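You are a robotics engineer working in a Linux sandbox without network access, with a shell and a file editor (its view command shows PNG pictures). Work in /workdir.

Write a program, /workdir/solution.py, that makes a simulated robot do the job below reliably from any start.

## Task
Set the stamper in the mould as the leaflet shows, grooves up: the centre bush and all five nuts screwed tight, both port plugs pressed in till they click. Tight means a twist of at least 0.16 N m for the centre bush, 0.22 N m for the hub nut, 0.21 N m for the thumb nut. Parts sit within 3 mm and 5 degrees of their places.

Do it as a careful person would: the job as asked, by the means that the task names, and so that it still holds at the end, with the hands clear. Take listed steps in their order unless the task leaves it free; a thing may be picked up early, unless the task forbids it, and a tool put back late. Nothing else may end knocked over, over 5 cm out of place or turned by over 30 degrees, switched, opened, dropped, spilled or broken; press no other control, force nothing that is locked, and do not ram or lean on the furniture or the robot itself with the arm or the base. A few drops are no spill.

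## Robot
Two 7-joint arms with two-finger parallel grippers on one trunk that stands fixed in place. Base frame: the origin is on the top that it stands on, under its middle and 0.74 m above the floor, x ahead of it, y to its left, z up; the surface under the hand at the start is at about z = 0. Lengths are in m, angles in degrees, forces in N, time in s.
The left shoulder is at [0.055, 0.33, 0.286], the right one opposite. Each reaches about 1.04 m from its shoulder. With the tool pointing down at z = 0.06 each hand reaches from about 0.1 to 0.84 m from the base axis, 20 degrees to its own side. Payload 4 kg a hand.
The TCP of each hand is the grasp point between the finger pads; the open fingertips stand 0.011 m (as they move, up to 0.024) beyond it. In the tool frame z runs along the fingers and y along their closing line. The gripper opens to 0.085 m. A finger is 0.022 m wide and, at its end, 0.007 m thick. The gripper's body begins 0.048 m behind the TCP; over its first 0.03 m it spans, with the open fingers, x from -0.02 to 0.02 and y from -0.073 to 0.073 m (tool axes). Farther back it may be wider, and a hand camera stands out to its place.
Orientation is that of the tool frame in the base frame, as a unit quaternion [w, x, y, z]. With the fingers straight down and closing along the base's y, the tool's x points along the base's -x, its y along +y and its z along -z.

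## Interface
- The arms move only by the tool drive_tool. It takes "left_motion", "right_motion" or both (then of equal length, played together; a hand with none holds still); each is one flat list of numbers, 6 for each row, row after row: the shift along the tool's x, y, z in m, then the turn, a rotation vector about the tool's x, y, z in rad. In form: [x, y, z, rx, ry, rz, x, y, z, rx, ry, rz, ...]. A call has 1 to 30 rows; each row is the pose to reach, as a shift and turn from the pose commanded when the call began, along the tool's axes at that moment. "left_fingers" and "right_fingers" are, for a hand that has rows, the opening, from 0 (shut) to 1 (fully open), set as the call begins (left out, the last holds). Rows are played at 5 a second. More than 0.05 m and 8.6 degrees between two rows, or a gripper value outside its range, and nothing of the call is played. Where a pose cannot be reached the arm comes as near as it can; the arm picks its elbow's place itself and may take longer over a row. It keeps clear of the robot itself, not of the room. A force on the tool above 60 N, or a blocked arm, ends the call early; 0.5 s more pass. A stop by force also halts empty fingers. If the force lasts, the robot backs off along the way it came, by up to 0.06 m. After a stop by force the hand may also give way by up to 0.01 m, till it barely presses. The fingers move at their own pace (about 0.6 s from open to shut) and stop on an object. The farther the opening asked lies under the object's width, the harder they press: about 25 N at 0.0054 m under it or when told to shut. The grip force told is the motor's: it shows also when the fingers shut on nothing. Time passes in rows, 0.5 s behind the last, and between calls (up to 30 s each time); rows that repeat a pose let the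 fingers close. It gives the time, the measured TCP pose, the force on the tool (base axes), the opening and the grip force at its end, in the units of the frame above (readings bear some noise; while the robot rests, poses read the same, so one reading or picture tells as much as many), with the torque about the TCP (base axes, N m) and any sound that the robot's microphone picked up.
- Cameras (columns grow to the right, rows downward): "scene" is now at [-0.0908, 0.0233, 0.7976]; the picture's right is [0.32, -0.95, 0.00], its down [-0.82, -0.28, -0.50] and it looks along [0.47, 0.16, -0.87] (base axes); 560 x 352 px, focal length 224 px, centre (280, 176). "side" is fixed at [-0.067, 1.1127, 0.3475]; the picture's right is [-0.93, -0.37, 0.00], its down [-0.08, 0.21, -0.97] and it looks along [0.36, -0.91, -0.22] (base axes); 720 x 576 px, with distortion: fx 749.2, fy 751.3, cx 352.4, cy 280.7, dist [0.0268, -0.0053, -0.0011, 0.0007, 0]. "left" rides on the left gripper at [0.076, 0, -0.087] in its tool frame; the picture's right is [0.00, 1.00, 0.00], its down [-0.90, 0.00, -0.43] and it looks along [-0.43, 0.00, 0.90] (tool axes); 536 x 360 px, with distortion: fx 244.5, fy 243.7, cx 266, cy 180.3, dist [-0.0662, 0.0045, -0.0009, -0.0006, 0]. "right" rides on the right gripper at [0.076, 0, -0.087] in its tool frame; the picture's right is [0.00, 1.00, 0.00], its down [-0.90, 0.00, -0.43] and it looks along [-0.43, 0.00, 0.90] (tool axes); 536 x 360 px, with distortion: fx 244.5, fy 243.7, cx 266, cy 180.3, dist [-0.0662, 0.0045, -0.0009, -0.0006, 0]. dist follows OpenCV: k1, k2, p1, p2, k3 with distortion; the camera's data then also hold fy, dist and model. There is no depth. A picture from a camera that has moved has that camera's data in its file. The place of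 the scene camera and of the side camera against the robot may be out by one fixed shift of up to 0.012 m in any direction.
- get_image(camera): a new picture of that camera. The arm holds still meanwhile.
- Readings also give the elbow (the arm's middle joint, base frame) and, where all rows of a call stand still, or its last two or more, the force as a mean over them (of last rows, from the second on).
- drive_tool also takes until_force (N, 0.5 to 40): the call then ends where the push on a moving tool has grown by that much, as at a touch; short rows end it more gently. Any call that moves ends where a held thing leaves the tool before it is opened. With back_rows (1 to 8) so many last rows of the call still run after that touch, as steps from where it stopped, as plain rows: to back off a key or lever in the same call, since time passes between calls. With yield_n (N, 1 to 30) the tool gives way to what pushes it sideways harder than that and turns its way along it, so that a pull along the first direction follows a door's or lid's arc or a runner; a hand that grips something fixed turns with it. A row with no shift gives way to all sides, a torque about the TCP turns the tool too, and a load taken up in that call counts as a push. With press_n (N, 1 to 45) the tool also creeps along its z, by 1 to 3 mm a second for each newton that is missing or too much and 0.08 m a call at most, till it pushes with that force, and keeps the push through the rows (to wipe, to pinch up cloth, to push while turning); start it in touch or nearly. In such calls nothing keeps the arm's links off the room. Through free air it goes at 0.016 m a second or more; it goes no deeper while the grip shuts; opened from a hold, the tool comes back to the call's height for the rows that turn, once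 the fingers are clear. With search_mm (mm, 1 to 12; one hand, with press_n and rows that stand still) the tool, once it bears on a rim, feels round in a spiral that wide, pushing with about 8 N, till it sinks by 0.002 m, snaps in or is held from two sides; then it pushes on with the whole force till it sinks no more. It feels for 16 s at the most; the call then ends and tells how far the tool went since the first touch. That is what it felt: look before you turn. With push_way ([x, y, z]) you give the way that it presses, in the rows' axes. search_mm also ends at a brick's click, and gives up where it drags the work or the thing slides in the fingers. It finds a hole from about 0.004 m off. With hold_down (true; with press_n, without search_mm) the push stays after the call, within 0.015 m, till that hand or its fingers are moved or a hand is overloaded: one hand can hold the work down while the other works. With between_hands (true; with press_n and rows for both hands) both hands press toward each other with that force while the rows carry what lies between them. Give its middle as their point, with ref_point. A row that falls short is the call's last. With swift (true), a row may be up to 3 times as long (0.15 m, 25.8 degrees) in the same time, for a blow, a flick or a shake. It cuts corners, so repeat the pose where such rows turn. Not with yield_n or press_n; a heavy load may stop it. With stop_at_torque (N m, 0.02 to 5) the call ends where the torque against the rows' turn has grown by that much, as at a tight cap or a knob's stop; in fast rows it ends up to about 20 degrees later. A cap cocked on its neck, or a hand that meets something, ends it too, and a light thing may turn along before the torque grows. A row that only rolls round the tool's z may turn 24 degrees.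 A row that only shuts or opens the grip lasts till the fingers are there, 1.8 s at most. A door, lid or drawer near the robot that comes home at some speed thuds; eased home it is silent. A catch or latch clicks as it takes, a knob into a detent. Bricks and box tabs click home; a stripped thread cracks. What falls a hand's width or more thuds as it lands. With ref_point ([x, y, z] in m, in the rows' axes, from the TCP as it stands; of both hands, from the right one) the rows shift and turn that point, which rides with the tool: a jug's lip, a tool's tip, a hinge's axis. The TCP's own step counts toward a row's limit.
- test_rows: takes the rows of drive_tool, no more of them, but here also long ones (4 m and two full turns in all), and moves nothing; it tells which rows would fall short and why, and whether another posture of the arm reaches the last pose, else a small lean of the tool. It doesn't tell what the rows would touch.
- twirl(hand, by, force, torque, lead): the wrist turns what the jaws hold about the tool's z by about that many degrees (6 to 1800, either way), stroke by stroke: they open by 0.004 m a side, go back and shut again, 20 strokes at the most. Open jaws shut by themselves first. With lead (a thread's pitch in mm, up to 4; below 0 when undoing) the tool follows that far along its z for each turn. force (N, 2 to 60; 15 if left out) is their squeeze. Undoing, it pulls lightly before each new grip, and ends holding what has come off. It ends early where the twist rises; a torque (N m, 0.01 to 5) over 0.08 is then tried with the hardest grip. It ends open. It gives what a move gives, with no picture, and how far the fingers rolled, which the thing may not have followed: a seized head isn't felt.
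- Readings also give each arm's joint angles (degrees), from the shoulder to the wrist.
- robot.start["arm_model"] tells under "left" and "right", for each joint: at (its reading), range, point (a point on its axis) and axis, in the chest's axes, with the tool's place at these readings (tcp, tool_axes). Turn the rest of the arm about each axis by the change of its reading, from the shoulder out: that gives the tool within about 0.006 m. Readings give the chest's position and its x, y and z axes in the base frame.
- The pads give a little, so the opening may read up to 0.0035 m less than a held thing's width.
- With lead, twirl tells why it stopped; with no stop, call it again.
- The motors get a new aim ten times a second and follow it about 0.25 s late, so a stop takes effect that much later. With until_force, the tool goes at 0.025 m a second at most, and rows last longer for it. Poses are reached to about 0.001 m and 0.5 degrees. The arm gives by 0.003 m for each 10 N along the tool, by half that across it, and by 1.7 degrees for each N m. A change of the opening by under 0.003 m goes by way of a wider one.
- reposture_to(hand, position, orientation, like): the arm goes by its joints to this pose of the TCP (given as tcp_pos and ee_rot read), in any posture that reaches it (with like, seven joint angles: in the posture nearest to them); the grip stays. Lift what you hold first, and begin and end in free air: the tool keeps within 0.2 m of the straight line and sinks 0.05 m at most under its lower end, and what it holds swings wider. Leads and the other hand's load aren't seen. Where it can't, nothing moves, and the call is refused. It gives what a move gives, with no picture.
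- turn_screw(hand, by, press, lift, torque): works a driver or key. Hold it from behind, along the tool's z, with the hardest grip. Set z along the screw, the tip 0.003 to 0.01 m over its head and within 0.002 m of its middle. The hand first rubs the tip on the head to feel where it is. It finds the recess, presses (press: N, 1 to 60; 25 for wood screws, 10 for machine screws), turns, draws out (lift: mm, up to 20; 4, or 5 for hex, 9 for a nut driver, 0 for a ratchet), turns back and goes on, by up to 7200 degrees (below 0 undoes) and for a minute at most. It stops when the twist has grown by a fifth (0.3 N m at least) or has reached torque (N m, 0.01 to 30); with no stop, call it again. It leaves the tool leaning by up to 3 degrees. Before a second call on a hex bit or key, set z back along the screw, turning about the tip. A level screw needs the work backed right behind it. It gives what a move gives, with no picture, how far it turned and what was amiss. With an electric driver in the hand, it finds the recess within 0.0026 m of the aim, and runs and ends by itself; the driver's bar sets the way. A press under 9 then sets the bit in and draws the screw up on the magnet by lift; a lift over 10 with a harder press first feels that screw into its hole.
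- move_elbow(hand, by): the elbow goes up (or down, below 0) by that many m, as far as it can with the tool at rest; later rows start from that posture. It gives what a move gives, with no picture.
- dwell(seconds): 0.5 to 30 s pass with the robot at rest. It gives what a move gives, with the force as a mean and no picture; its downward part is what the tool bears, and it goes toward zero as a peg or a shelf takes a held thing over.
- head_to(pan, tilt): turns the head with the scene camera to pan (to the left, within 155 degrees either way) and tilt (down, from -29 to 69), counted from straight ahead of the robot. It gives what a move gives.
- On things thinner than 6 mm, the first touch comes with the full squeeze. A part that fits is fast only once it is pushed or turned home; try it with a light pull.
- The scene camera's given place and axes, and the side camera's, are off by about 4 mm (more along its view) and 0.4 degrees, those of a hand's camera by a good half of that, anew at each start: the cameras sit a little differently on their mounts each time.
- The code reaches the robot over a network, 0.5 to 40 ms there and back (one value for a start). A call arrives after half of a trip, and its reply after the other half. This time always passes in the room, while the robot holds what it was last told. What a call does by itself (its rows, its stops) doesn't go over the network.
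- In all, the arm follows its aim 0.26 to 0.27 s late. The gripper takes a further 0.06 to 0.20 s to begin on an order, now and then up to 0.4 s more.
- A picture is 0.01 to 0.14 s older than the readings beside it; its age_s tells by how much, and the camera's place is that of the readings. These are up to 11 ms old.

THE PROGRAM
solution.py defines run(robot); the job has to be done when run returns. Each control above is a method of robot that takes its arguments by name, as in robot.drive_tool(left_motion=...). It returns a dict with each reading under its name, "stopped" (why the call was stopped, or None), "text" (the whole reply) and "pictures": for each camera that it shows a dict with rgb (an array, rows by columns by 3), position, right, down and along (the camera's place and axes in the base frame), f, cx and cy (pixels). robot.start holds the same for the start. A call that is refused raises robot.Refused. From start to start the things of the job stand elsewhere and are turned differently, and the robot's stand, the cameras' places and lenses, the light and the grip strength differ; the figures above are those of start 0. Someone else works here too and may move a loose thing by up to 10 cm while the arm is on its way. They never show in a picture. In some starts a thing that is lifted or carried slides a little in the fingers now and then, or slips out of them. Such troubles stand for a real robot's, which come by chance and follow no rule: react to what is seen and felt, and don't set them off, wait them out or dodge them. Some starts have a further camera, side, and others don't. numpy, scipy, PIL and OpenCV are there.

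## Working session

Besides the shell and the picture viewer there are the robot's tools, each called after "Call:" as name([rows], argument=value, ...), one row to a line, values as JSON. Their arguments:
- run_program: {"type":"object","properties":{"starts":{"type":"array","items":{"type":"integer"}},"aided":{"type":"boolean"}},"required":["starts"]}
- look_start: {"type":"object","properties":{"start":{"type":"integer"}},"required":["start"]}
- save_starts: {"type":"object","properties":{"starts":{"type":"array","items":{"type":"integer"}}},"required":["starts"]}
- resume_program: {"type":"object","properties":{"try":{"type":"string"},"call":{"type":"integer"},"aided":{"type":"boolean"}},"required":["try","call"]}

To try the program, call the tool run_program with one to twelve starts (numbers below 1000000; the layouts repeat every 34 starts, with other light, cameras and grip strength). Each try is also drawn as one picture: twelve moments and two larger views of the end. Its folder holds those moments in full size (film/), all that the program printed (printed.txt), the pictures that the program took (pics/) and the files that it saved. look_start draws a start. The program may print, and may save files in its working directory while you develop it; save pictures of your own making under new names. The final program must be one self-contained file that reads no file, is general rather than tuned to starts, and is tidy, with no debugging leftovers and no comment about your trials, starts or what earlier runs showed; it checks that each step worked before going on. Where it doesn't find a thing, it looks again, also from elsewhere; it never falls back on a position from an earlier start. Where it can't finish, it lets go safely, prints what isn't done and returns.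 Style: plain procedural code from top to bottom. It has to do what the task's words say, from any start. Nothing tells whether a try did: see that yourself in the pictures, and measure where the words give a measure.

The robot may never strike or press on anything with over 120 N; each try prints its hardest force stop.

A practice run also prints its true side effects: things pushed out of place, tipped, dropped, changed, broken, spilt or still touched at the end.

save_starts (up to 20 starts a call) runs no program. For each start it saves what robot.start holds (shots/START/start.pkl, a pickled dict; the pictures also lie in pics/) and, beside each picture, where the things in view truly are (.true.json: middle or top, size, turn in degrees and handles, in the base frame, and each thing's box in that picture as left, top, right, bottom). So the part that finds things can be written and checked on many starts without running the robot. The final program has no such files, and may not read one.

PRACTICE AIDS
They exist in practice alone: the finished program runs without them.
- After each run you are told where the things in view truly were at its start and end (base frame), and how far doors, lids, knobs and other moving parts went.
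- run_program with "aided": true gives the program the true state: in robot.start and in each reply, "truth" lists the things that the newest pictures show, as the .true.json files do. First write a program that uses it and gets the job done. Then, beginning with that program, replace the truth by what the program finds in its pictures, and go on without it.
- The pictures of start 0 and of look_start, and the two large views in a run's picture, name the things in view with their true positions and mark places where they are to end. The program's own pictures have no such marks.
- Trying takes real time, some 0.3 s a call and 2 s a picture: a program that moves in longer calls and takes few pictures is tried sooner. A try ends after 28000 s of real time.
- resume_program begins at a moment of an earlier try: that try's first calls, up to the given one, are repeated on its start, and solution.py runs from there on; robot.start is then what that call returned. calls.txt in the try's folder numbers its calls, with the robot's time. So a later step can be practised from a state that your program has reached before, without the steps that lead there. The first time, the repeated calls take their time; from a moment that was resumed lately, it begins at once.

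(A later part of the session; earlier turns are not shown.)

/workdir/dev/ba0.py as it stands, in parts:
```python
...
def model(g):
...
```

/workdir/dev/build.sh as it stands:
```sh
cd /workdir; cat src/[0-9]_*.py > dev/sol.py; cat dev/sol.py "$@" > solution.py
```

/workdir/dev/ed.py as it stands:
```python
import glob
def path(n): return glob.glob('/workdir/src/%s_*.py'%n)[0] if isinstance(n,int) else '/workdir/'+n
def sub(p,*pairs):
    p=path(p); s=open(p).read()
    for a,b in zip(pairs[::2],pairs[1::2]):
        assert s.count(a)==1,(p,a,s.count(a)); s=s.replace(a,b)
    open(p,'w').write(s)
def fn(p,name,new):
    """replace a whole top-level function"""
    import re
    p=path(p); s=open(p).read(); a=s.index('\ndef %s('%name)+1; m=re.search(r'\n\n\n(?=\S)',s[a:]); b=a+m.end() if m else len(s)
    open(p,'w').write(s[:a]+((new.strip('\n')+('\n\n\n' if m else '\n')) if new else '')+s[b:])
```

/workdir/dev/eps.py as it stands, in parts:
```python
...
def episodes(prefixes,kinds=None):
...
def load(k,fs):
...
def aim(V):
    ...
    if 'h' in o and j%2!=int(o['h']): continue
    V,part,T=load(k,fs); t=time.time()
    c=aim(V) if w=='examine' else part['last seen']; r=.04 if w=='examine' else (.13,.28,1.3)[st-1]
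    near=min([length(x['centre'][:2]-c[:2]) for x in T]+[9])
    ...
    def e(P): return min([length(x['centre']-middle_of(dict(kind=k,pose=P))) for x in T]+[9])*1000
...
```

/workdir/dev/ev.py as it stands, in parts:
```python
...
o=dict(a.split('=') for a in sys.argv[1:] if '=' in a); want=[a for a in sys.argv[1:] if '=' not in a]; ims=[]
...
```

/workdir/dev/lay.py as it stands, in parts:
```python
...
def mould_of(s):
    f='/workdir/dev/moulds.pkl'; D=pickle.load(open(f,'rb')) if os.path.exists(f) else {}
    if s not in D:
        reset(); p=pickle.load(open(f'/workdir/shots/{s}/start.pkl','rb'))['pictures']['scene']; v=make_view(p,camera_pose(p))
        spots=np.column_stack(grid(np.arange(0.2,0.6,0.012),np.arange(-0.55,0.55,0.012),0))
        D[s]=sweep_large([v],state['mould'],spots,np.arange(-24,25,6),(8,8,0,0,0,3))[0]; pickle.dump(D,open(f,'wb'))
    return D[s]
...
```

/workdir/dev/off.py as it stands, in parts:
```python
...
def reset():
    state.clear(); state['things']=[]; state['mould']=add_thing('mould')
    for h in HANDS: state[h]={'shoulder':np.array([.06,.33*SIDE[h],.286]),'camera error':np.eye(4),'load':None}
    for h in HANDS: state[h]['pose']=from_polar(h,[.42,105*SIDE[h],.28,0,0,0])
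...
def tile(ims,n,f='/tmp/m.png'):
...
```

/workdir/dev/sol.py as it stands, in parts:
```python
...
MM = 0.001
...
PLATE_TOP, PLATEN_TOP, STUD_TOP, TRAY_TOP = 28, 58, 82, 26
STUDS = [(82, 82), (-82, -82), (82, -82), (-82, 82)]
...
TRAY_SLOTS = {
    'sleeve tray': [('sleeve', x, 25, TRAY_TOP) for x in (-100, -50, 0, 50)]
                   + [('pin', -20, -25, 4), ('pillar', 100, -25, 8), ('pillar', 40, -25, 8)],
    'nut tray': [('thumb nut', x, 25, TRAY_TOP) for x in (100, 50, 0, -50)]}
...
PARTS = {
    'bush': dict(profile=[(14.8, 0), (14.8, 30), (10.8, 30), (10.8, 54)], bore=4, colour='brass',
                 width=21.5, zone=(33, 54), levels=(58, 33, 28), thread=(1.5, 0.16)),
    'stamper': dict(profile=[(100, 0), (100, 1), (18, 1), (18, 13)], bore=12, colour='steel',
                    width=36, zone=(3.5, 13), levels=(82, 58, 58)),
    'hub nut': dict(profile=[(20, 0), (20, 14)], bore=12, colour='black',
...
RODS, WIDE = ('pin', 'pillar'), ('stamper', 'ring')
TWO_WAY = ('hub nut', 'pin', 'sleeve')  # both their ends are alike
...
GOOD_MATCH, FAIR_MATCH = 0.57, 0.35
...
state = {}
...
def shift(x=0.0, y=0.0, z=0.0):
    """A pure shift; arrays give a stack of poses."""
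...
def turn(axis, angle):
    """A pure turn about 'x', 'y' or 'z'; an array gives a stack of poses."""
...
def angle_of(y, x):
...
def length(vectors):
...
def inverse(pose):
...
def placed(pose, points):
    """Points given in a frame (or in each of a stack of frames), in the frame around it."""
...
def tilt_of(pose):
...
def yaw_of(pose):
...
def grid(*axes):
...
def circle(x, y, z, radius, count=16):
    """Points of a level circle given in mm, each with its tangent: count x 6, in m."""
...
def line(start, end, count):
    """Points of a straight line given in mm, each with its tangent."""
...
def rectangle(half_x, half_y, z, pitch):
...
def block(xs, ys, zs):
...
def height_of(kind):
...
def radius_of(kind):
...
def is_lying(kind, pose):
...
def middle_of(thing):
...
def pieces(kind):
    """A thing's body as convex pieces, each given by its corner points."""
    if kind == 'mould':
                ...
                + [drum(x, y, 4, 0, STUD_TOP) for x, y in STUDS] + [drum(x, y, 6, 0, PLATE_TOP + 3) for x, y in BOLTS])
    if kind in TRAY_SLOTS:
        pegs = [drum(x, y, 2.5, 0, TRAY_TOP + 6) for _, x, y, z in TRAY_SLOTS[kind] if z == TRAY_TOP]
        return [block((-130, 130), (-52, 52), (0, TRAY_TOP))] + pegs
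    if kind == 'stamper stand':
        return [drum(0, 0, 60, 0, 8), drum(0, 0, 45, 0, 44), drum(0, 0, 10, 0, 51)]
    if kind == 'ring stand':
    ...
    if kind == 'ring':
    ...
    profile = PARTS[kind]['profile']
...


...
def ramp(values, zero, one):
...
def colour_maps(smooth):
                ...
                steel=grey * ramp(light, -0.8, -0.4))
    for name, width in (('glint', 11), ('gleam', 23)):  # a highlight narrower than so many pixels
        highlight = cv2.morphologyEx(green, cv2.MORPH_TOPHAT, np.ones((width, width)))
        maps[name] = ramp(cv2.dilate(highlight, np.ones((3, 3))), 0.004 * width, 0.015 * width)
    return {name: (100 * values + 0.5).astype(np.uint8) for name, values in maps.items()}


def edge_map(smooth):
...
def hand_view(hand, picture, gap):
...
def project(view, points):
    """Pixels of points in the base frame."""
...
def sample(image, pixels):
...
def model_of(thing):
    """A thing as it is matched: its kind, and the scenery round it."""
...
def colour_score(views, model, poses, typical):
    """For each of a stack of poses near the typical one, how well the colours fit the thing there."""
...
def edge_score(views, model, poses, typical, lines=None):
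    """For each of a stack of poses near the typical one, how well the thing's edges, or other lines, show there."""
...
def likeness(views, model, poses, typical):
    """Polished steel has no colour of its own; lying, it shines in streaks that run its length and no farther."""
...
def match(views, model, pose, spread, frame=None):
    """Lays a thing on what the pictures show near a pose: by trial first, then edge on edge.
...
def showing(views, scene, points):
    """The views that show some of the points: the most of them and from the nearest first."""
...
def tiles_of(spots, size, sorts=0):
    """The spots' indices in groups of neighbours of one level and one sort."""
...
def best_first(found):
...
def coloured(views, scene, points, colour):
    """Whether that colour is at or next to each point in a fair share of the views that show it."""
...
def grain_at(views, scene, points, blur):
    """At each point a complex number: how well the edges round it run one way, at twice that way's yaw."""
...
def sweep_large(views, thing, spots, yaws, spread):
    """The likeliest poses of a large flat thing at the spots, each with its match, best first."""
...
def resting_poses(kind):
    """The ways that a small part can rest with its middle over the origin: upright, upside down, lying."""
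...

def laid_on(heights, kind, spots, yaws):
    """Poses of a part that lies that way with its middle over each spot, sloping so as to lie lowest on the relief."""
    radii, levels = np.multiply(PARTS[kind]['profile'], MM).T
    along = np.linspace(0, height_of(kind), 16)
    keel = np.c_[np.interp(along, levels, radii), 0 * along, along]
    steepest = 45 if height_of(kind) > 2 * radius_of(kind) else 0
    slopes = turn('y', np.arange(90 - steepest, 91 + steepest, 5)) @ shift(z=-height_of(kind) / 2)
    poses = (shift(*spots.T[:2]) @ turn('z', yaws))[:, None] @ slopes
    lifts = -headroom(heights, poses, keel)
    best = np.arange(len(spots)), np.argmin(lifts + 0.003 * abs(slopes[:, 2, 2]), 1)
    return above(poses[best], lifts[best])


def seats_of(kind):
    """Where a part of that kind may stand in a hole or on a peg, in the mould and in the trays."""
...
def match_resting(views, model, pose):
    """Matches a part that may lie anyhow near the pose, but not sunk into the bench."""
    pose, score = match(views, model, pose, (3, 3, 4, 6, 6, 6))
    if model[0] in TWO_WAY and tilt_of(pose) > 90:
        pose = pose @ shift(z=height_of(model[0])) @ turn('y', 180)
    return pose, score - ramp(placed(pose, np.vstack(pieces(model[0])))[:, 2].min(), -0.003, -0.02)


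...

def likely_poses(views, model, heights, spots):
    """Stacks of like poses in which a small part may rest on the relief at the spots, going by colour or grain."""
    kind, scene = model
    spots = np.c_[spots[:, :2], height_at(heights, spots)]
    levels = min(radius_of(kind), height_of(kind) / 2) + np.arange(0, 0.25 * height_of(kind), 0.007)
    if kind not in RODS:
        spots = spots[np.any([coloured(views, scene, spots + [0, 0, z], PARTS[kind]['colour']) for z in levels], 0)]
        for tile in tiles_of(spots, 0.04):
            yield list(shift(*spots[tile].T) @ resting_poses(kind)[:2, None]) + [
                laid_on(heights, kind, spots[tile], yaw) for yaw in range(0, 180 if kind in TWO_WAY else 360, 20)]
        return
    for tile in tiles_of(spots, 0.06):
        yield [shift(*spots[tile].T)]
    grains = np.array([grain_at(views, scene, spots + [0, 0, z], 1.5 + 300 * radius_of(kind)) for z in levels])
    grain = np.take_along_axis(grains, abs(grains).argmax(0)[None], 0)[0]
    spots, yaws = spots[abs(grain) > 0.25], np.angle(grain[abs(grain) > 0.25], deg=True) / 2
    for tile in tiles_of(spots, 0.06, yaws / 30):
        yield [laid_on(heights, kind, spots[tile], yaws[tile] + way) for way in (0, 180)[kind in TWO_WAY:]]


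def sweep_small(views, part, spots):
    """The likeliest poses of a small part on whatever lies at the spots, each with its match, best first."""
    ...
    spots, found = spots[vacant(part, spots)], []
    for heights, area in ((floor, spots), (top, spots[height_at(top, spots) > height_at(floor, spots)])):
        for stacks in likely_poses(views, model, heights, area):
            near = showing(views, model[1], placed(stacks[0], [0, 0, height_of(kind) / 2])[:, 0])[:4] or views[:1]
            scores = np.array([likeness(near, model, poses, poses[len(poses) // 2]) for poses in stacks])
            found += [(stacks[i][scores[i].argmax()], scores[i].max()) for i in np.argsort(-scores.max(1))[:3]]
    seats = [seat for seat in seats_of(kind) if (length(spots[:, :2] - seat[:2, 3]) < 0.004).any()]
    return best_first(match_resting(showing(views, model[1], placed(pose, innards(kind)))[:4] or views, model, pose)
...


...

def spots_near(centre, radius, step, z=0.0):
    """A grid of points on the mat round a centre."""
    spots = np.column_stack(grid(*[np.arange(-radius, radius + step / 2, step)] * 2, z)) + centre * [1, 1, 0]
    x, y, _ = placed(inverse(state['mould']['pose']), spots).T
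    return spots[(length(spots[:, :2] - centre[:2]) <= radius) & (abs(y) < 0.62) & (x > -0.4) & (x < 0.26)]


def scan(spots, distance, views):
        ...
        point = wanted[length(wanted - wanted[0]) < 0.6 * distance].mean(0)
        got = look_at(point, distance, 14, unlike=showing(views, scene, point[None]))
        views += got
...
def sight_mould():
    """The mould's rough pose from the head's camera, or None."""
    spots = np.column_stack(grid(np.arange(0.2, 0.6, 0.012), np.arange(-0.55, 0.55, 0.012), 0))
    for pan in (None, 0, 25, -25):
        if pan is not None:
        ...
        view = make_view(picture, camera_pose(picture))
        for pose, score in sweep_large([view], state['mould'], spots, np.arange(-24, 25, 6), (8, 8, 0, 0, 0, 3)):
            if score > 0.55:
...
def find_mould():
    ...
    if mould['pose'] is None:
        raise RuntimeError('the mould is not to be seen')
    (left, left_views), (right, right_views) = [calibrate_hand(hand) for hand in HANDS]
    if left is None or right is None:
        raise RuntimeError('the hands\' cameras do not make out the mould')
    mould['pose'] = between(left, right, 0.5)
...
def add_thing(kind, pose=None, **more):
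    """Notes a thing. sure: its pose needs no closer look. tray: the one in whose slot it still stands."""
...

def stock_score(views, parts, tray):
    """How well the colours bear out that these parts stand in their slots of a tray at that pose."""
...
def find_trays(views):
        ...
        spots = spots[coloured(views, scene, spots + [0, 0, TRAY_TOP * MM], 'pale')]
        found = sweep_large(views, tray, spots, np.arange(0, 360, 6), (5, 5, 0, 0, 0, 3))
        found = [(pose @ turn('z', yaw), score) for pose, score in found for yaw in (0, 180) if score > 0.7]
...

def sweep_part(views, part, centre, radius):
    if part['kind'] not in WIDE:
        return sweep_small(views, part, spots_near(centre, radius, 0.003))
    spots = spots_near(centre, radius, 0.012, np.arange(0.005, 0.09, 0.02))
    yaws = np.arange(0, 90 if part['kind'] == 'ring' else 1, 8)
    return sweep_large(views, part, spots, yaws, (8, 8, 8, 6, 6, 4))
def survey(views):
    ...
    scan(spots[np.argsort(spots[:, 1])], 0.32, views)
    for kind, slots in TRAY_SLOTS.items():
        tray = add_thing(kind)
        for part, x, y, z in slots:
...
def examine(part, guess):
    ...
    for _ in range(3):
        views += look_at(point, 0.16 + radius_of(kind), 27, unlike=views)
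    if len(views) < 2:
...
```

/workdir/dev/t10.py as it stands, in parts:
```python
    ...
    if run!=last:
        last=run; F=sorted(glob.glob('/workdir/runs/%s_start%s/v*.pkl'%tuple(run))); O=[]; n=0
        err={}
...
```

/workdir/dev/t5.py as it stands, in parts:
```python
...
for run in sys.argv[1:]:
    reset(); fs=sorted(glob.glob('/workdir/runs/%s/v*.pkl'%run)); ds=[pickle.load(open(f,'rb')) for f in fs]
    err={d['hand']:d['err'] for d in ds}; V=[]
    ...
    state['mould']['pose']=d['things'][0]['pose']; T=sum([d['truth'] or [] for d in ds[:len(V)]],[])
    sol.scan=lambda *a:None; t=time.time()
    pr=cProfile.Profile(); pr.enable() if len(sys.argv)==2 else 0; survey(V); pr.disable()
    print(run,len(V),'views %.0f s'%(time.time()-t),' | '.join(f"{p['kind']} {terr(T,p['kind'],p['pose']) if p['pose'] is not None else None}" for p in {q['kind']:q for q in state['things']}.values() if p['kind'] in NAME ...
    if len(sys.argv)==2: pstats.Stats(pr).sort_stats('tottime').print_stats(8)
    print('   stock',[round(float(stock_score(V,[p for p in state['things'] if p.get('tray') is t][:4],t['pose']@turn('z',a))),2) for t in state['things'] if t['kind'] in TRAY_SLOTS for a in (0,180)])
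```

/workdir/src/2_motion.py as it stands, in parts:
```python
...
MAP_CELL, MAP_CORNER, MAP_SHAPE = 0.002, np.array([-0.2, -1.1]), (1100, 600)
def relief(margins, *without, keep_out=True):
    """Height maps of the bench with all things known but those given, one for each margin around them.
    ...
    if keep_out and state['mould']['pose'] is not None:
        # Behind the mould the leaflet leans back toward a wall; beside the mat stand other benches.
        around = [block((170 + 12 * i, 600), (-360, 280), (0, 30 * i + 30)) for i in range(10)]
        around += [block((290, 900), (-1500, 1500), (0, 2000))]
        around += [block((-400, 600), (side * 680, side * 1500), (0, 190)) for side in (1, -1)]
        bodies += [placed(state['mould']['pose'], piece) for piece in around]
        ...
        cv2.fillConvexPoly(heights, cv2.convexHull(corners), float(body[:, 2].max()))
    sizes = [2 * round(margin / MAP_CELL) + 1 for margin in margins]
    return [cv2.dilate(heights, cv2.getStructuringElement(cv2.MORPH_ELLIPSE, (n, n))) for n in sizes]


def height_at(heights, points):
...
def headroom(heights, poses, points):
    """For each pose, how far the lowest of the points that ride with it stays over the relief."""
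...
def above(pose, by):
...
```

```bash
cd /workdir/dev; cat > t14.py <<'E'
from eps import *
for want in sys.argv[1:]:
  for name,k,w,fs,st in episodes(['%s_start%s'%tuple(want.split(':')[:2])]):
    if name!=want: continue
    V,part,T=load(k,fs); t=min(T,key=lambda x:length(x['centre']-(aim(V) if w=='examine' else part['last seen']))); c=np.array(t['centre']); model=model_of(part); near=showing(V,model[1],c[None])[:4]
    P=np.concatenate([shift(*c)@turn('z',np.arange(0,360,5))@turn('y',a)@shift(z=-height_of(k)/2) for a in (t['tilt'],180-t['tilt'])])
    s=[likeness(near,model,p,p) for p in P]; p=P[np.argmax(s)]; q,sc=match_resting(near,model,p)
    yaw=angle_of(q[1,2],q[0,2]); print(name,k,len(near),'lik %.2f match %.2f tilt %.0f yaw %.0f edges %.2f col %.2f'%(max(s),sc,tilt_of(q),yaw,edge_score(near,model,q,q),colour_score(near,model,q,q)),c)
    for H in model[1]:
        L=laid_on(H,k,c[None],yaw)[0]; print('  laid',middle_of(dict(kind=k,pose=L))*1000,'%.0f %.2f'%(tilt_of(L),likeness(near,model,L,L)),'%.2f'%match_resting(near,model,L)[1])
E
python3 t14.py 024:59:128 024:59:247 024:65:987 $(python3 -c "
from eps import *
print(*[e[0] for e in episodes(['024_start65'],['pillar']) if e[2]=='scan'][:1])")
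```

```text
024:59:128 bush 4 lik 0.59 match 0.82 tilt 54 yaw -75 edges 0.45 col 0.99 [ 0.3  -0.09  0.03]
  laid [304.   -90.    22.85] 120 0.24 0.43
  laid [304.   -90.    22.85] 120 0.24 0.43
024:59:247 bush 3 lik 0.59 match 0.82 tilt 53 yaw -75 edges 0.48 col 0.99 [ 0.3  -0.09  0.03]
  laid [304.   -90.    22.85] 120 0.25 0.36
  laid [304.   -90.    22.85] 120 0.25 0.36
024:65:987 pillar 3 lik 0.38 match 0.63 tilt 45 yaw -140 edges 0.47 col 0.40 [ 0.42 -0.15  0.06]
  laid [ 422.  -153.    61.9] 50 0.22 0.62
  laid [ 422. -153.   39.] 90 0.21 0.35
024:65:1002 pillar 4 lik 0.44 match 0.67 tilt 45 yaw -140 edges 0.42 col 0.57 [ 0.42 -0.15  0.06]
  laid [ 422.  -153.    61.9] 50 0.34 0.68
  laid [ 422. -153.   39.] 90 0.18 0.32
```

```bash
cd /workdir/dev; cat > t15.py <<'E'
from off import *
ims=[]
for run in sys.argv[1:]:
    reset(); fs=sorted(glob.glob('/workdir/runs/%s/v*.pkl'%run.replace(':','_start')))[:24]; ds=[pickle.load(open(f,'rb')) for f in fs]
    err={d['hand']:d['err'] for d in ds}; V=[]
    for f,d in zip(fs,ds):
        if d['tag']: break
        d['picture']['rgb']=cv2.imdecode(d['png'],1)[...,::-1].copy(); state[d['hand']]['camera error']=err[d['hand']]; V.append(hand_view(d['hand'],d['picture'],d['gap']))
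    M=d['things'][0]['pose']; xs,ys=np.arange(400,-420,-3.),np.arange(750,-750,-3.); P=placed(M,block(xs,ys,0))
    A=[];m=[]
    for v in V:
        u=project(v,P); f=sample(v['free'],u)>0; A.append(np.where(f[:,None],sample(v['smooth'],u),np.nan)); m.append(np.where(f,sample(v['maps']['mat'],u),np.nan))
    import warnings; warnings.simplefilter('ignore')
    im=np.nan_to_num(np.nanmedian(A,0)).reshape(len(xs),len(ys),3).astype(np.uint8)[...,::-1].copy(); m=np.nanmax(m,0).reshape(len(xs),len(ys))>60
    print(run,[int(xs[(xs>130)&m[:,j]].max(initial=0)) for j in range(50,450,20)])
    ims.append(im)
tile(ims[:4],2)
E
python3 t15.py 024:35 024:56 024:42 023:34 023:24 023:27 023:30 024:66 024:37 024:59
```

```text
024:35 [295, 292, 400, 400, 400, 400, 229, 226, 226, 226, 223, 223, 223, 322, 304, 286, 319, 370, 340, 400]
024:56 [346, 388, 343, 319, 292, 256, 235, 232, 232, 229, 226, 226, 223, 400, 400, 367, 391, 400, 340, 343]
024:42 [400, 400, 400, 400, 400, 400, 325, 220, 220, 223, 223, 223, 220, 223, 331, 388, 358, 322, 262, 328]
023:34 [268, 400, 400, 370, 328, 343, 364, 229, 229, 229, 229, 229, 229, 229, 400, 400, 400, 400, 391, 379]
023:24 [400, 400, 400, 400, 400, 400, 400, 400, 193, 187, 184, 178, 175, 343, 343, 400, 364, 340, 343, 346]
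023:27 [301, 400, 400, 400, 400, 400, 394, 229, 229, 226, 223, 223, 220, 217, 247, 229, 214, 385, 349, 400]
023:30 [283, 319, 355, 394, 400, 400, 232, 232, 232, 232, 232, 232, 229, 286, 301, 316, 334, 355, 373, 394]
024:66 [361, 394, 400, 400, 379, 340, 325, 208, 208, 208, 208, 208, 208, 208, 286, 325, 292, 250, 346, 400]
024:37 [343, 400, 400, 400, 400, 217, 220, 220, 220, 220, 223, 226, 400, 400, 400, 370, 379, 400, 334, 331]
024:59 [349, 376, 331, 304, 277, 250, 247, 220, 220, 220, 217, 217, 217, 217, 337, 337, 361, 400, 343, 349]
```

View /tmp/m.png

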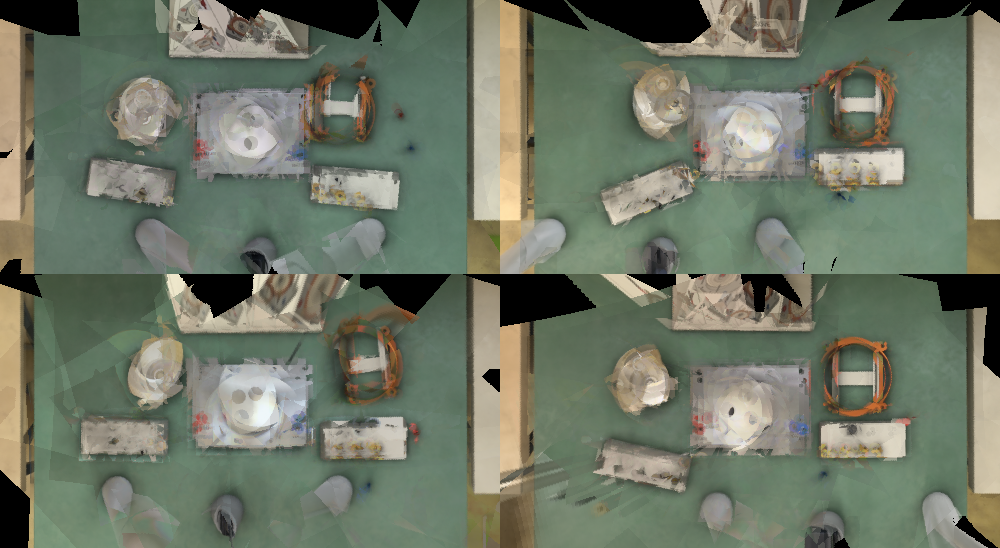

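View /workdir/shots/0/pics/000_side.png

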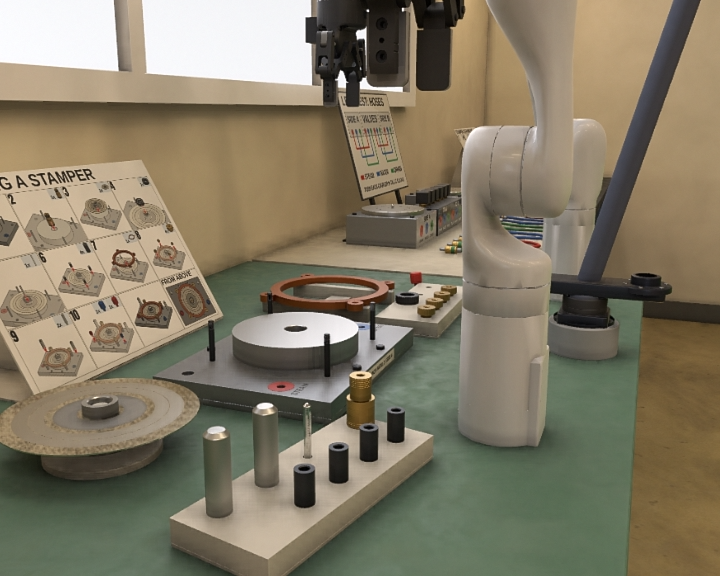

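```bash
cd /workdir; cp -r src /tmp/src_a; python3 - <<'E'
import sys; sys.path.insert(0,'dev'); from ed import *
# leaflet
sub(1,"""    if kind == 'stamper stand':""","""    if kind == 'leaflet':  # it leans back from its foot
        return [block((8 * i - 4, 200), (-360, 280), (0, 16 * i + 16)) for i in range(18)]
    if kind == 'stamper stand':""")
sub(2,"""        # Behind the mould the leaflet leans back toward a wall; beside the mat stand other benches.
        around = [block((170 + 12 * i, 600), (-360, 280), (0, 30 * i + 30)) for i in range(10)]
        around += [block((290, 900), (-1500, 1500), (0, 2000))]
""","""        # Behind the mat is a wall; beside it stand other benches.
        around = [block((360, 900), (-1500, 1500), (0, 2000))]
""")
sub(3,"""    if kind in TRAY_SLOTS:
        return rectangle(130, 52, TRAY_TOP, 6)
""","""    if kind == 'leaflet':
        return line((0, -170, 2), (0, 110, 2), 40)
    if kind in TRAY_SLOTS:
        return rectangle(130, 52, TRAY_TOP, 6)
""","""    if kind in TRAY_SLOTS:
        part, *_ =""","""    if kind == 'leaflet':
        return [(line((x, -170, z), (x, 110, z), 20), colour, 0.5) for x, z, colour in ((-6, 0, 'mat'), (4, 6, 'pale'))]
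    if kind in TRAY_SLOTS:
        part, *_ =""")
sub(4,"(x < 0.26)","(x < 0.34)",
"""        raise RuntimeError('the mould is not to be seen')
""","""        raise RuntimeError('the mould is not to be seen')
    # Till the leaflet has been seen, the hands keep off all the room behind the mould.
    state['leaflet'] = add_thing('leaflet', mould['pose'] @ shift(x=0.16))
""","""    for kind, slots in TRAY_SLOTS.items():
        tray = add_thing(kind)""","""    find_leaflet(views)
    for kind, slots in TRAY_SLOTS.items():
        tray = add_thing(kind)""",
"def stock_score(",'''def find_leaflet(views):
    spots = placed(state['mould']['pose'], block(np.arange(150, 280, 3), 0, 0))
    for pose, score in sweep_large(views, state['leaflet'], spots, np.arange(-10, 11), (3, 0, 0, 0, 0, 1))[:1]:
        if score > FAIR_MATCH:
            state['leaflet']['pose'] = pose


def stock_score(''')
fn(3,'laid_on','''def laid_on(heights, kind, spots, yaws):
    """Poses in which a part that points that way, its middle over a spot, bears on the relief with both halves.

    Gives a stack for each slope at which it can.
    """
    height, (radii, levels) = height_of(kind), np.multiply(PARTS[kind]['profile'], MM).T
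    along = np.linspace(0, height, 32)
    keel = np.c_[np.interp(along, levels, radii), 0 * along, along]
    slopes = turn('y', np.arange(30, 151, 10)) @ shift(z=-height / 2)
    poses = shift(*spots.T[:2]) @ turn('z', yaws) @ slopes[:, None]
    lifts = np.array([-headroom(heights, poses, half) for half in np.split(keel, 2)])
    steady = np.ptp(lifts, axis=0) < 0.07 * height
    return [stack[able] for stack, able in zip(above(poses, lifts.max(0)), steady) if able.any()]
''')
fn(3,'likely_poses','''def likely_poses(views, model, heights, spots):
    """Stacks of like poses in which a small part may rest on the relief at the spots, going by colour or grain."""
    kind, scene = model
    spots, ways = np.c_[spots[:, :2], height_at(heights, spots)], (0, 180)[kind in TWO_WAY:]
    levels = min(radius_of(kind), height_of(kind) / 2) + np.arange(0, 0.25 * height_of(kind), 0.007)
    if kind not in RODS:
        spots = spots[np.any([coloured(views, scene, spots + [0, 0, z], PARTS[kind]['colour']) for z in levels], 0)]
        for tile in tiles_of(spots, 0.04):
            lying = [laid_on(heights, kind, spots[tile], yaw + way) for yaw in range(0, 180, 20) for way in ways]
            yield sum(lying, list(shift(*spots[tile].T) @ resting_poses(kind)[:2, None]))
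        return
    for tile in tiles_of(spots, 0.06):
        yield [shift(*spots[tile].T)]
    grains = np.array([grain_at(views, scene, spots + [0, 0, z], 1.5 + 300 * radius_of(kind)) for z in levels])
    grain = np.take_along_axis(grains, abs(grains).argmax(0)[None], 0)[0]
    spots, yaws = spots[abs(grain) > 0.25], np.angle(grain[abs(grain) > 0.25], deg=True) / 2
    for tile in tiles_of(spots, 0.06, yaws / 30):
        yield sum([laid_on(heights, kind, spots[tile], yaws[tile] + way) for way in ways], [])
''')
sub(3,"""    for heights, area in ((floor, spots), (top, spots[height_at(top, spots) > height_at(floor, spots)])):
        for stacks in likely_poses(views, model, heights, area):""","""    overhung = height_at(widened(top - floor, height_of(kind) / 2), spots) > 0
    for heights, area in ((top, spots), (floor, spots[overhung])):
        for stacks in filter(len, likely_poses(views, model, heights, area)):""",
"""    pose, score = match(views, model, pose, (3, 3, 4, 6, 6, 6))
""","""    level = model[0] in RODS and abs(tilt_of(pose) - 90) < 3
    pose, score = match(views, model, pose, (3, 3, 0.7, 1, 1, 6) if level else (3, 3, 4, 6, 6, 6))
""")
sub(2,"""    sizes = [2 * round(margin / MAP_CELL) + 1 for margin in margins]
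    return [cv2.dilate(heights, cv2.getStructuringElement(cv2.MORPH_ELLIPSE, (n, n))) for n in sizes]
""","""    return [widened(heights, margin) for margin in margins]


def widened(heights, margin):
    return cv2.dilate(heights, cv2.getStructuringElement(cv2.MORPH_ELLIPSE, (2 * round(margin / MAP_CELL) + 1,) * 2))
""")
sub('dev/t5.py',"    sol.scan=","    state['leaflet']=add_thing('leaflet',state['mould']['pose']@shift(x=.16)); sol.scan=","    print('   stock'","    L=inverse(state['mould']['pose'])@state['leaflet']['pose']; print('   leaflet %.0f %.1f'%(L[0,3]*1000,yaw_of(L)),'stock'")
E
sh dev/build.sh; cd dev; export OMP_NUM_THREADS=1; (python3 t5.py 023_start24 024_start56 024_start35 & python3 t5.py 024_start66 023_start34 024_start37; wait) 2>&1 | sed 's/pin .*| bush/bush/' | cut -c1-230
```

```text
Traceback (most recent call last):
  File "/workdir/dev/t5.py", line 12, in <module>
    pr=cProfile.Profile(); pr.enable() if len(sys.argv)==2 else 0; survey(V); pr.disable()
                                                                   ~~~~~~^^^
  File "/workdir/dev/sol.py", line 1292, in survey
    for pose, score in best_first(sum([sweep_part(views, part, *area) for area in areas], []))[:1]:
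                                       ~~~~~~~~~~^^^^^^^^^^^^^^^^^^^^
  File "/workdir/dev/sol.py", line 1271, in sweep_part
    return sweep_small(views, part, spots_near(centre, radius, 0.003))
  File "/workdir/dev/sol.py", line 1132, in sweep_small
    scores = np.array([likeness(near, model, poses, poses[len(poses) // 2]) for poses in stacks])
ValueError: setting an array element with a sequence. The requested array has an inhomogeneous shape after 1 dimensions. The detected shape was (67,) + inhomogeneous part.
Traceback (most recent call last):
  File "/workdir/dev/t5.py", line 12, in <module>
    pr=cProfile.Profile(); pr.enable() if len(sys.argv)==2 else 0; survey(V); pr.disable()
                                                                   ~~~~~~^^^
  File "/workdir/dev/sol.py", line 1292, in survey
    for pose, score in best_first(sum([sweep_part(views, part, *area) for area in areas], []))[:1]:
                                       ~~~~~~~~~~^^^^^^^^^^^^^^^^^^^^
  File "/workdir/dev/sol.py", line 1271, in sweep_part
    return sweep_small(views, part, spots_near(centre, radius, 0.003))
  File "/workdir/dev/sol.py", line 1132, in sweep_small
    scores = np.array([likeness(near, model, poses, poses[len(poses) // 2]) for poses in stacks])
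ValueError: setting an array element with a sequence. The requested array has an inhomogeneous shape after 1 dimensions. The detected shape was (90,) + inhomogeneous part.
```

```bash
cd /workdir; python3 - <<'E'
import sys; sys.path.insert(0,'dev'); from ed import *
sub(3,"""            near = showing(views, model[1], placed(stacks[0], [0, 0, height_of(kind) / 2])[:, 0])[:4] or views[:1]
            scores = np.array([likeness(near, model, poses, poses[len(poses) // 2]) for poses in stacks])
            found += [(stacks[i][scores[i].argmax()], scores[i].max()) for i in np.argsort(-scores.max(1))[:3]]
""","""            near = showing(views, model[1], placed(stacks[0], [0, 0, height_of(kind) / 2])[:, 0])[:4] or views[:1]
            scores = [likeness(near, model, poses, poses[len(poses) // 2]) for poses in stacks]
            found += best_first((poses[score.argmax()], score.max()) for poses, score in zip(stacks, scores))[:3]
""")
E
sh dev/build.sh; cd dev; export OMP_NUM_THREADS=1; (python3 t5.py 023_start24 024_start56 024_start35 & python3 t5.py 024_start66 023_start34 024_start37; wait) 2>&1 | sed 's/pin .*| bush/bush/' | cut -c1-230;  ./E 024_ w=s n=1 st=1| sed 's/ nut/nut/; s/ plug/plug/' | awk '{print $2,$4,$5 "/" $6}' | sort | awk '{k=$1" "$2; a[k]=a[k]" "$3} END{for(k in a) print k":"a[k]}'
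```

```text
024_start66 17 views 59 s bush [-0.3 -0.1  0.3] tilt 1/0 | hub nut [ 0.4  0.  -0. ] tilt 1/0 | red plug [-0.5 -0.6 -0.6] tilt 2/0 | blue plug [  93.3  -186.56   15.68] tilt 2
   leaflet 209 0.3 stock [0.93, -0.02, 0.95, 0.0]
023_start34 16 views 73 s bush [ 0.1  0.1 -0. ] tilt 0/0 | hub nut [ 1.  -0.5 -0.1] tilt 0/0 | red plug [ 0.7 -0.7  0.2] tilt 6/7 | blue plug [161.77   9.69  16.48] tilt 2
   leaflet 230 -0.6 stock [0.86, -0.03, 0.99, 0.0]
024_start37 17 views 69 s bush [ 0.6 -0.7  0.1] tilt 0/0 | hub nut [-0.1 -0.5  0.1] tilt 0/0 | red plug [-0.  -0.5 -0.7] tilt 90/90 | blue plug [ 185.25 -404.17   16.55] tilt 2
   leaflet 225 1.4 stock [0.93, -0.02, 1.0, -0.0]
023_start24 18 views 64 s bush [ 0.4 -0.3  0. ] tilt 1/0 | hub nut [0.9 0.3 0.1] tilt 1/0 | red plug [0.4 0.  0.5] tilt 1/0 | blue plug [ 139.81 -513.25   17.2 ] tilt 1
   leaflet 183 -3.9 stock [0.87, -0.03, 0.93, 0.0]
024_start56 17 views 72 s bush [ 1.5  0.4 -0.2] tilt 0/0 | hub nut [1.8 1.  0.1] tilt 1/0 | red plug [1.  0.3 0.5] tilt 3/0 | blue plug [ 179.06 -533.13   15.84] tilt 2
   leaflet 229 -1.0 stock [0.93, -0.01, 0.89, 0.0]
024_start35 18 views 69 s bush [ 0.7 -0.3  0. ] tilt 1/0 | hub nut [ 0.5 -0.4  0.4] tilt 2/0 | red plug [ 0.4 -1.  -0.2] tilt 2/0 | blue plug [ 316.28 -450.79   17.  ] tilt 0
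   leaflet 227 -0.7 stock [0.96, -0.02, 0.97, 0.0]
/ :  
bush out: .31/2s
sleeve out: .52/9s
redplug out: T.81/2s
pin out: .87/8s
"/workdir/dev/eps.py", 42,: in/<module> in/<module>
pillar IN: .51/8s T.85/8s
if else: part['last/seen']; part['last/seen'];
pin IN: T.63/5s
'last /: 
(most call: last):/ last):/
tuple out: of/range
```

```bash
cd /workdir/dev; sed -i "s/(.13,.28,1.3)\[st-1\]/(.13,.28,1.3,1.3)[st-1]/" eps.py ev.py; python3 - <<'E'
from ed import *
sub('/workdir/dev/eps.py',"    V,part,T=load(k,fs); t=time.time()\n","    if st>int(o.get('st',2)) and w=='scan' or not fs: continue\n    V,part,T=load(k,fs); t=time.time()\n    if w=='scan' and 'last seen' not in part: continue\n")
E
python3 t5.py 024_start66 | grep -A12 tottime | cut -c1-130; sed -i "s/sort_stats('tottime').print_stats(8)/sort_stats('cumtime').print_stats(22)/" t5.py;  python3 t5.py 024_start66 | grep -A22 tottime | awk '{print $1,$4,$6}' | sed 's/.workdir.dev.sol.py//' | tr '\n' ';'
```

```text
   ncalls  tottime  percall  cumtime  percall filename:lineno(function)
   132696   11.767    0.000   16.825    0.000 /workdir/dev/sol.py:714(project)
   141132    5.458    0.000    8.811    0.000 /workdir/dev/sol.py:298(height_at)
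   711399    4.688    0.000    4.688    0.000 {built-in method numpy._core._multiarray_umath.c_einsum}
   185049    4.032    0.000    7.882    0.000 /workdir/dev/sol.py:728(sample)
    73483    3.656    0.000    7.160    0.000 /workdir/dev/sol.py:737(covered)
   225664    3.294    0.000    3.649    0.000 /workdir/dev/sol.py:131(rotated)


   leaflet 209 0.3 stock [0.93, -0.02, 0.95, 0.0]
ncalls cumtime filename:lineno(function);1 69.634 :1277(survey);8 62.129 :1269(sweep_part);6 53.796 :1124(sweep_small);6458 51.275 :902(likeness);6458 30.312 :890(edge_score);7386 28.868 :875(colour_score);26035 19.937 :863(edges_shown);5 15.061 :1045(sweep_large);26035 14.026 :751(outline);132696 13.850 :714(project);146821/138301 12.833 {built-in;167 12.762 :1011(best_first);90 12.568 :953(match);68937 12.355 :853(in_sight);27333 9.718 :799(probes);26035 8.916 :867(edge_pixels);68937 8.696 :839(blocked);50254 8.613 :859(unhidden);141132 8.038 :298(height_at);140796 7.527 :169(circle);68 7.496 :1135(<genexpr>);62 7.331 :1087(match_resting);Traceback (most recent call last):
  File "<stdin>", line 2, in <module>
  File "/workdir/dev/ed.py", line 4, in sub
    p=path(p); s=open(p).read()
                 ~~~~^^^
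FileNotFoundError: [Errno 2] No such file or directory: '/workdir//workdir/dev/eps.py'
```

```bash
cd /workdir/dev; python3 - <<'E'
from ed import *
sub('dev/eps.py',"    V,part,T=load(k,fs); t=time.time()\n","    if st>int(o.get('st',2)) and w=='scan' or not fs: continue\n    V,part,T=load(k,fs); t=time.time()\n    if w=='scan' and 'last seen' not in part: continue\n")
E
cat > EE <<'E'
cd /workdir/dev; ./E "$@" n=1 | sed 's/ nut/nut/; s/ plug/plug/' > /tmp/ee.txt; awk '{print $2,$4,$5}' /tmp/ee.txt | sort | awk '{k=$1" "$2; a[k]=a[k]" "$3} END{for(k in a) print k":"a[k]}' | sort
E
time sh EE 024_ w=s st=2; grep "IN" /tmp/ee.txt | grep -v " T"
```

```text
blueplug out: .50 .50 .75 .78 .82 .86
bush IN: T.80 T.82 T.82
bush out: .25 .31 T.86 n.45
hubnut out: T.98
pillar IN: .51 .55 T.62 T.67 T.68 T.69 T.78 T.80 T.83 T.83 T.85 T.87 n.49
pillar out: T.79
pin IN: .51 .59 .59 .85 T.54 T.63 T.67 T.69 T.73 T.77 T.78 T.81 T.82 n.40 n.62
pin out: .56 .87 T.70 n.47
redplug IN: T.81 T.85 T.94 T.95 T.95
redplug out: .46 T.81
sleeve IN: .53 T.81 T.83 T.85 T.94 T.96 T1.02 T1.05 n.52
sleeve out: .41 .44 .52
stamper IN: .35 .42 T.92 T.95 n.50 n.51
thumbnut IN: T.77 T.90 T.97 T.98 T.98 T.99 T1.03 T1.05 T1.07
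thumbnut out: .52
024:35:1028 pillar sc IN  n.49 19s
024:35:980 pillar sc IN  .51 7s
024:37:205 stamper sc IN  .42 1s
024:37:233 stamper sc IN  .35 2s
024:37:479 pin sc IN  .85 7s
024:38:392 pin sc IN  .51 7s
024:38:407 pin sc IN  .59 16s
024:48:390 pin sc IN  n.62 4s
024:48:428 pin sc IN  n.40 4s
024:48:452 pin sc IN  .59 11s
024:65:1025 pillar sc IN  .55 24s
024:66:160 stamper sc IN  n.51 1s
024:66:188 stamper sc IN  n.50 2s
024:66:526 sleeve sc IN  n.52 8s
024:66:612 sleeve sc IN  .53 40s
real	5m54.387s
user	9m51.447s
sys	0m3.406s
```

```bash
cd /workdir/dev; grep "pin.* \.8" /tmp/ee.txt; ./B 024_start37 0 9000 99 | grep -A4 -E "^==(stamper|pin)" | cut -c1-250; ./B 024_start66 0 9000 99 | grep -A2 -E "^==(stamper)" | cut -c1-250;  ./B 024_start38 0 9000 99 | grep -A4 -E "^==(pin)" | cut -c1-250; python3 ev.py 024:37:205 024:66:160 r=130 s=.8; cp /tmp/m.png /tmp/m1.png;  python3 ev.py 024:37:479 024:38:392 r=65 s=1.6;  cp /tmp/m.png /tmp/m2.png; python3 ev.py 024:37:479 024:38:407 at=b r=65 s=1.6; python3 -c "
import cv2,numpy as np
cv2.imwrite('/tmp/m.png',np.vstack([cv2.imread(f'/tmp/m{i}.png') for i in (1,2,'')]))"
```

```text
024:35:424 pin sc out .87 7s
024:37:479 pin sc IN  .85 7s
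==stamper (0, 0) l0>z58 p.94 m.93 held DROP noput
379: scan scan scan scan no(#337 0.52) no(#348 0.39) [#361 0.60 424,-116,50 t20/28 e2] r-14>z58 p.63 m.64 held m.68 search put g.77
==hub nut (0, 0) r0>z76 p.99 m.91 held m.88 put g.95 screwT pressT
==pin (0, 0) r-0>z41 p1.03 held DROP put pressF
830: no(#443 0.40) scan no(#490 0.44) [#500 0.67 372,-211,98 t0/0 e1] r-0>z41 p.53 MISS
901: [#512 0.71 372,-210,98 t0/0 e1] r0>z41 p.85 held put pressT
==sleeve (82, 82) r-0>z28 p1.01 m.90 held DROP put g.07e30
960: [#557 0.99 426,-163,44 t0/0 e1] r-0>z28 p.87 m.99 held m.70 put g.77
==stamper (0, 0) l-0>z58 p1.02 m.95 held DROP noput
301: scan scan OOR scan scan [#285 0.57 298,192,38 t19/19 e1] r-13>z58 p.68 m.93 held m.88 put g.76
==hub nut (0, 0) l0>z76 p1.00 m.97 held m.84 put g.93 screwT pressT
==pin (0, 0) r0>z41 p.99 held DROP noput
521: scan [#269 0.72 388,-127,28 t88/90 e5] dragT
583: [#284 0.70 391,-119,30 t90/90 e3] r25>z41 p.70 m.76e3 held search m.26e4 search m.39e6 m.23e5 search m.42e9 search m.24e16 sank put pressF
752: no(#365 0.30) scan scan no(#407 0.58) scan no(#514 0.37) [#523 0.78 417,-240,59 t89/90 e4] dragT
1071: [#541 0.76 424,-258,62 t89/90 e2] r29>z41 p.68e3 m.64 held put pressT
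```

View /tmp/m.png

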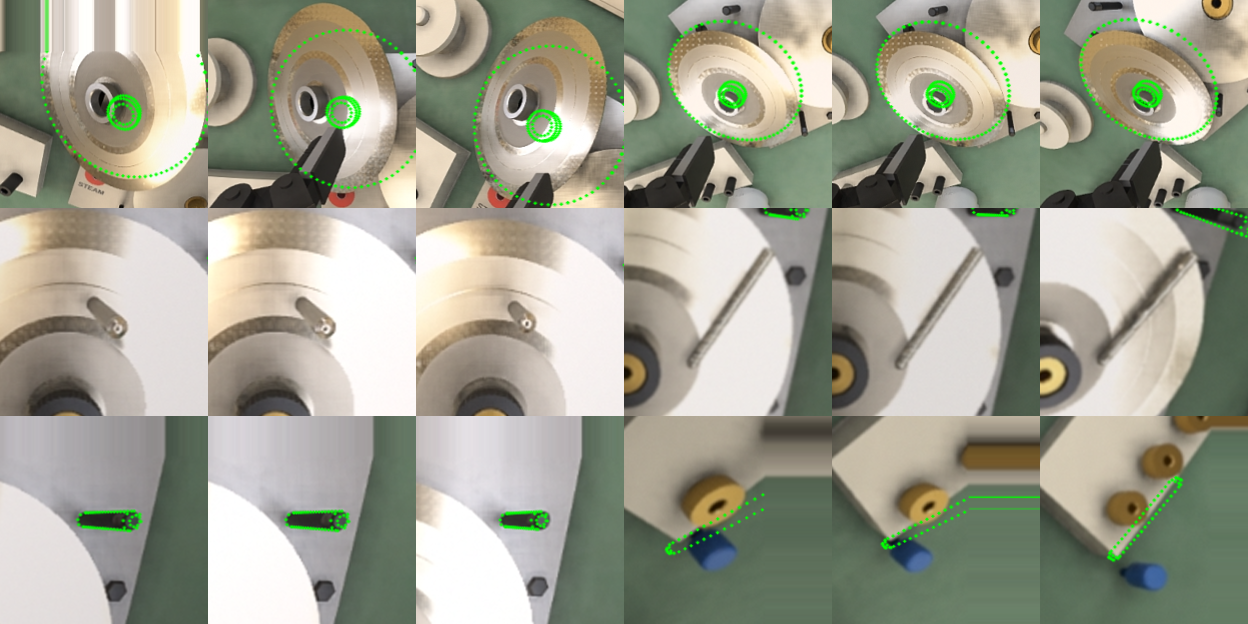

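```bash
cd /workdir; python3 - <<'E'
import sys; sys.path.insert(0,'dev'); from ed import *
fn(3,'sweep_large','''def sweep_large(views, thing, stations, yaws, spread):
    """The likeliest poses of a large flat thing, turned at one of the stations, each with its match, best first."""
    model, found = model_of(thing), []
    for tile in tiles_of(stations[:, :3, 3] * [1, 1, 0.25], 0.12):
        near = showing(views, model[1], stations[tile, :3, 3].mean(0) + circle(0, 0, 30, 110)[:, :3])
        if near:
            poses = np.concatenate(stations[tile] @ turn('z', yaws)[:, None])
            scores = colour_score(near[:3], model, poses, poses[len(tile) // 2])
            found += [(poses[i], scores[i], near[:5]) for i in np.argsort(-scores)[:2]]
    return best_first(match(near, model, pose, spread) for pose, _, near in best_first(found)[:6])


def sweep_wide(views, part, spots):
    """The likeliest poses of the stamper or the ring: level at any height or, once lost, aslant on the relief."""
    kind, spread = part['kind'], (8, 8, 8, 6, 6, 4)
    yaws = np.arange(0, 90 if kind == 'ring' else 1, 8)
    level = np.concatenate([above(shift(*spots.T), z) for z in np.arange(0.005, 0.09, 0.02)])
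    found = sweep_large(views, part, level, yaws, spread)
    if 'last seen' in part and len(spots):
        heights, = relief([0.006], part, keep_out=False)
        underside = np.vstack([circle(0, 0, 0, r, r // 2)[:, :3] for r in range(94, PARTS[kind]['bore'] + 5, -12)])
        slopes = turn('x', np.arange(-40, 41, 5))[:, None] @ turn('y', np.arange(-40, 41, 5))
        aslant = []
        for poses in shift(*spots.T)[:, None] @ np.concatenate(slopes):
            lifts = -headroom(heights, poses, underside)
            aslant.append(above(poses[lifts.argmin()], lifts.min()))
        found += sweep_large(views, part, np.array(aslant), yaws, spread)
    return best_first(found)
''')
fn(4,'sweep_part','''def sweep_part(views, part, centre, radius):
    if part['kind'] in WIDE:
        return sweep_wide(views, part, spots_near(centre, radius, 0.012))
    return sweep_small(views, part, spots_near(centre, radius, 0.003))
''')
sub(4,"def spots_near(centre, radius, step, z=0.0):","def spots_near(centre, radius, step):","step)] * 2, z))","step)] * 2, 0))",
"unlike=showing(views, scene, point[None]))","unlike=views)",
"""    spots = np.column_stack(grid(np.arange(0.2, 0.6, 0.012), np.arange(-0.55, 0.55, 0.012), 0))
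""","""    stations = shift(*grid(np.arange(0.2, 0.6, 0.012), np.arange(-0.55, 0.55, 0.012)))
""","state['mould'], spots, np","state['mould'], stations, np",
"""    spots = placed(state['mould']['pose'], block(np.arange(150, 280, 3), 0, 0))
""","""    stations = state['mould']['pose'] @ shift(x=np.arange(0.15, 0.28, 0.003))
""","state['leaflet'], spots,","state['leaflet'], stations,",
"sweep_large(views, tray, spots,","sweep_large(views, tray, shift(*spots.T),")
sub(3,"""    for name, width in (('glint', 11), ('gleam', 23)):  # a highlight narrower than so many pixels
        highlight = cv2.morphologyEx(green, cv2.MORPH_TOPHAT, np.ones((width, width)))
""","""    for name, width in (('glint', 11), ('gleam', 23)):
        # A stripe narrower than so many pixels: a highlight or, amid glare, a shade.
        highlight, shade = [cv2.morphologyEx(green, way, np.ones((width, width)))
                            for way in (cv2.MORPH_TOPHAT, cv2.MORPH_BLACKHAT)]
        highlight += shade * maps['steel'] * ramp(green + shade, 0.45, 0.6)
""",
"""    return pose, score - ramp(""","""    studs = placed(state['mould']['pose'], np.pad(STUDS, ((0, 0), (0, 1))) * MM)
    if model[0] == 'pin' and not is_lying('pin', pose) and length((studs - pose[:3, 3])[:, :2]).min() < 0.006:
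        score = 0
    return pose, score - ramp(""",
"but not sunk into the bench.","but not sunk into the bench, nor be a stud.")
sub('dev/lay.py',"state['mould'],spots,","state['mould'],shift(*spots.T),")
E
sh dev/build.sh; cd dev; time sh EE 024_ 022_ 021_ w=s st=1 k=stamper,ring,pin;  grep "IN" /tmp/ee.txt | grep -v " T"; sh EE 024_ 023_ w=e k=stamper,ring,pin
```

```text
pin IN: .39 T.63 T.67 T.70 T.72 T.74 T.74 T.77 T.80 T.80 T.81 T.82 T.82 T.86 n.62
pin out: .46 .51 .56 .56 T.70 n.48
ring IN: T1.00 T1.01 T1.02 T1.03 T1.03
ring out: 1.06
stamper IN: T.84 T.91 T.92 T.94 T.95 T.96 T.98 T.98 T1.01 T1.02 T1.05
024:48:390 pin sc IN  n.62 4s
024:48:428 pin sc IN  .39 4s
pin IN: T.62 T.63 T.64 T.67 T.67 T.67 T.69 T.70 T.71 T.71 T.71 T.71 T.73 T.73 T.73 T.74 T.74 T.77 T.78 T.78 T.79 T.81 n.61 n.67
pin out: .19 .20 .22 .24 .27 .30 .30 .32 .32 .35 .35 .36 .38 .38 .39 .41 .46 .46 .51 .52 n.38 n.40 n.49
stamper IN: T.90 T.94 T.95 T.99
stamper out: .39 .51
real	1m17.516s
user	2m29.746s
sys	0m0.570s
```

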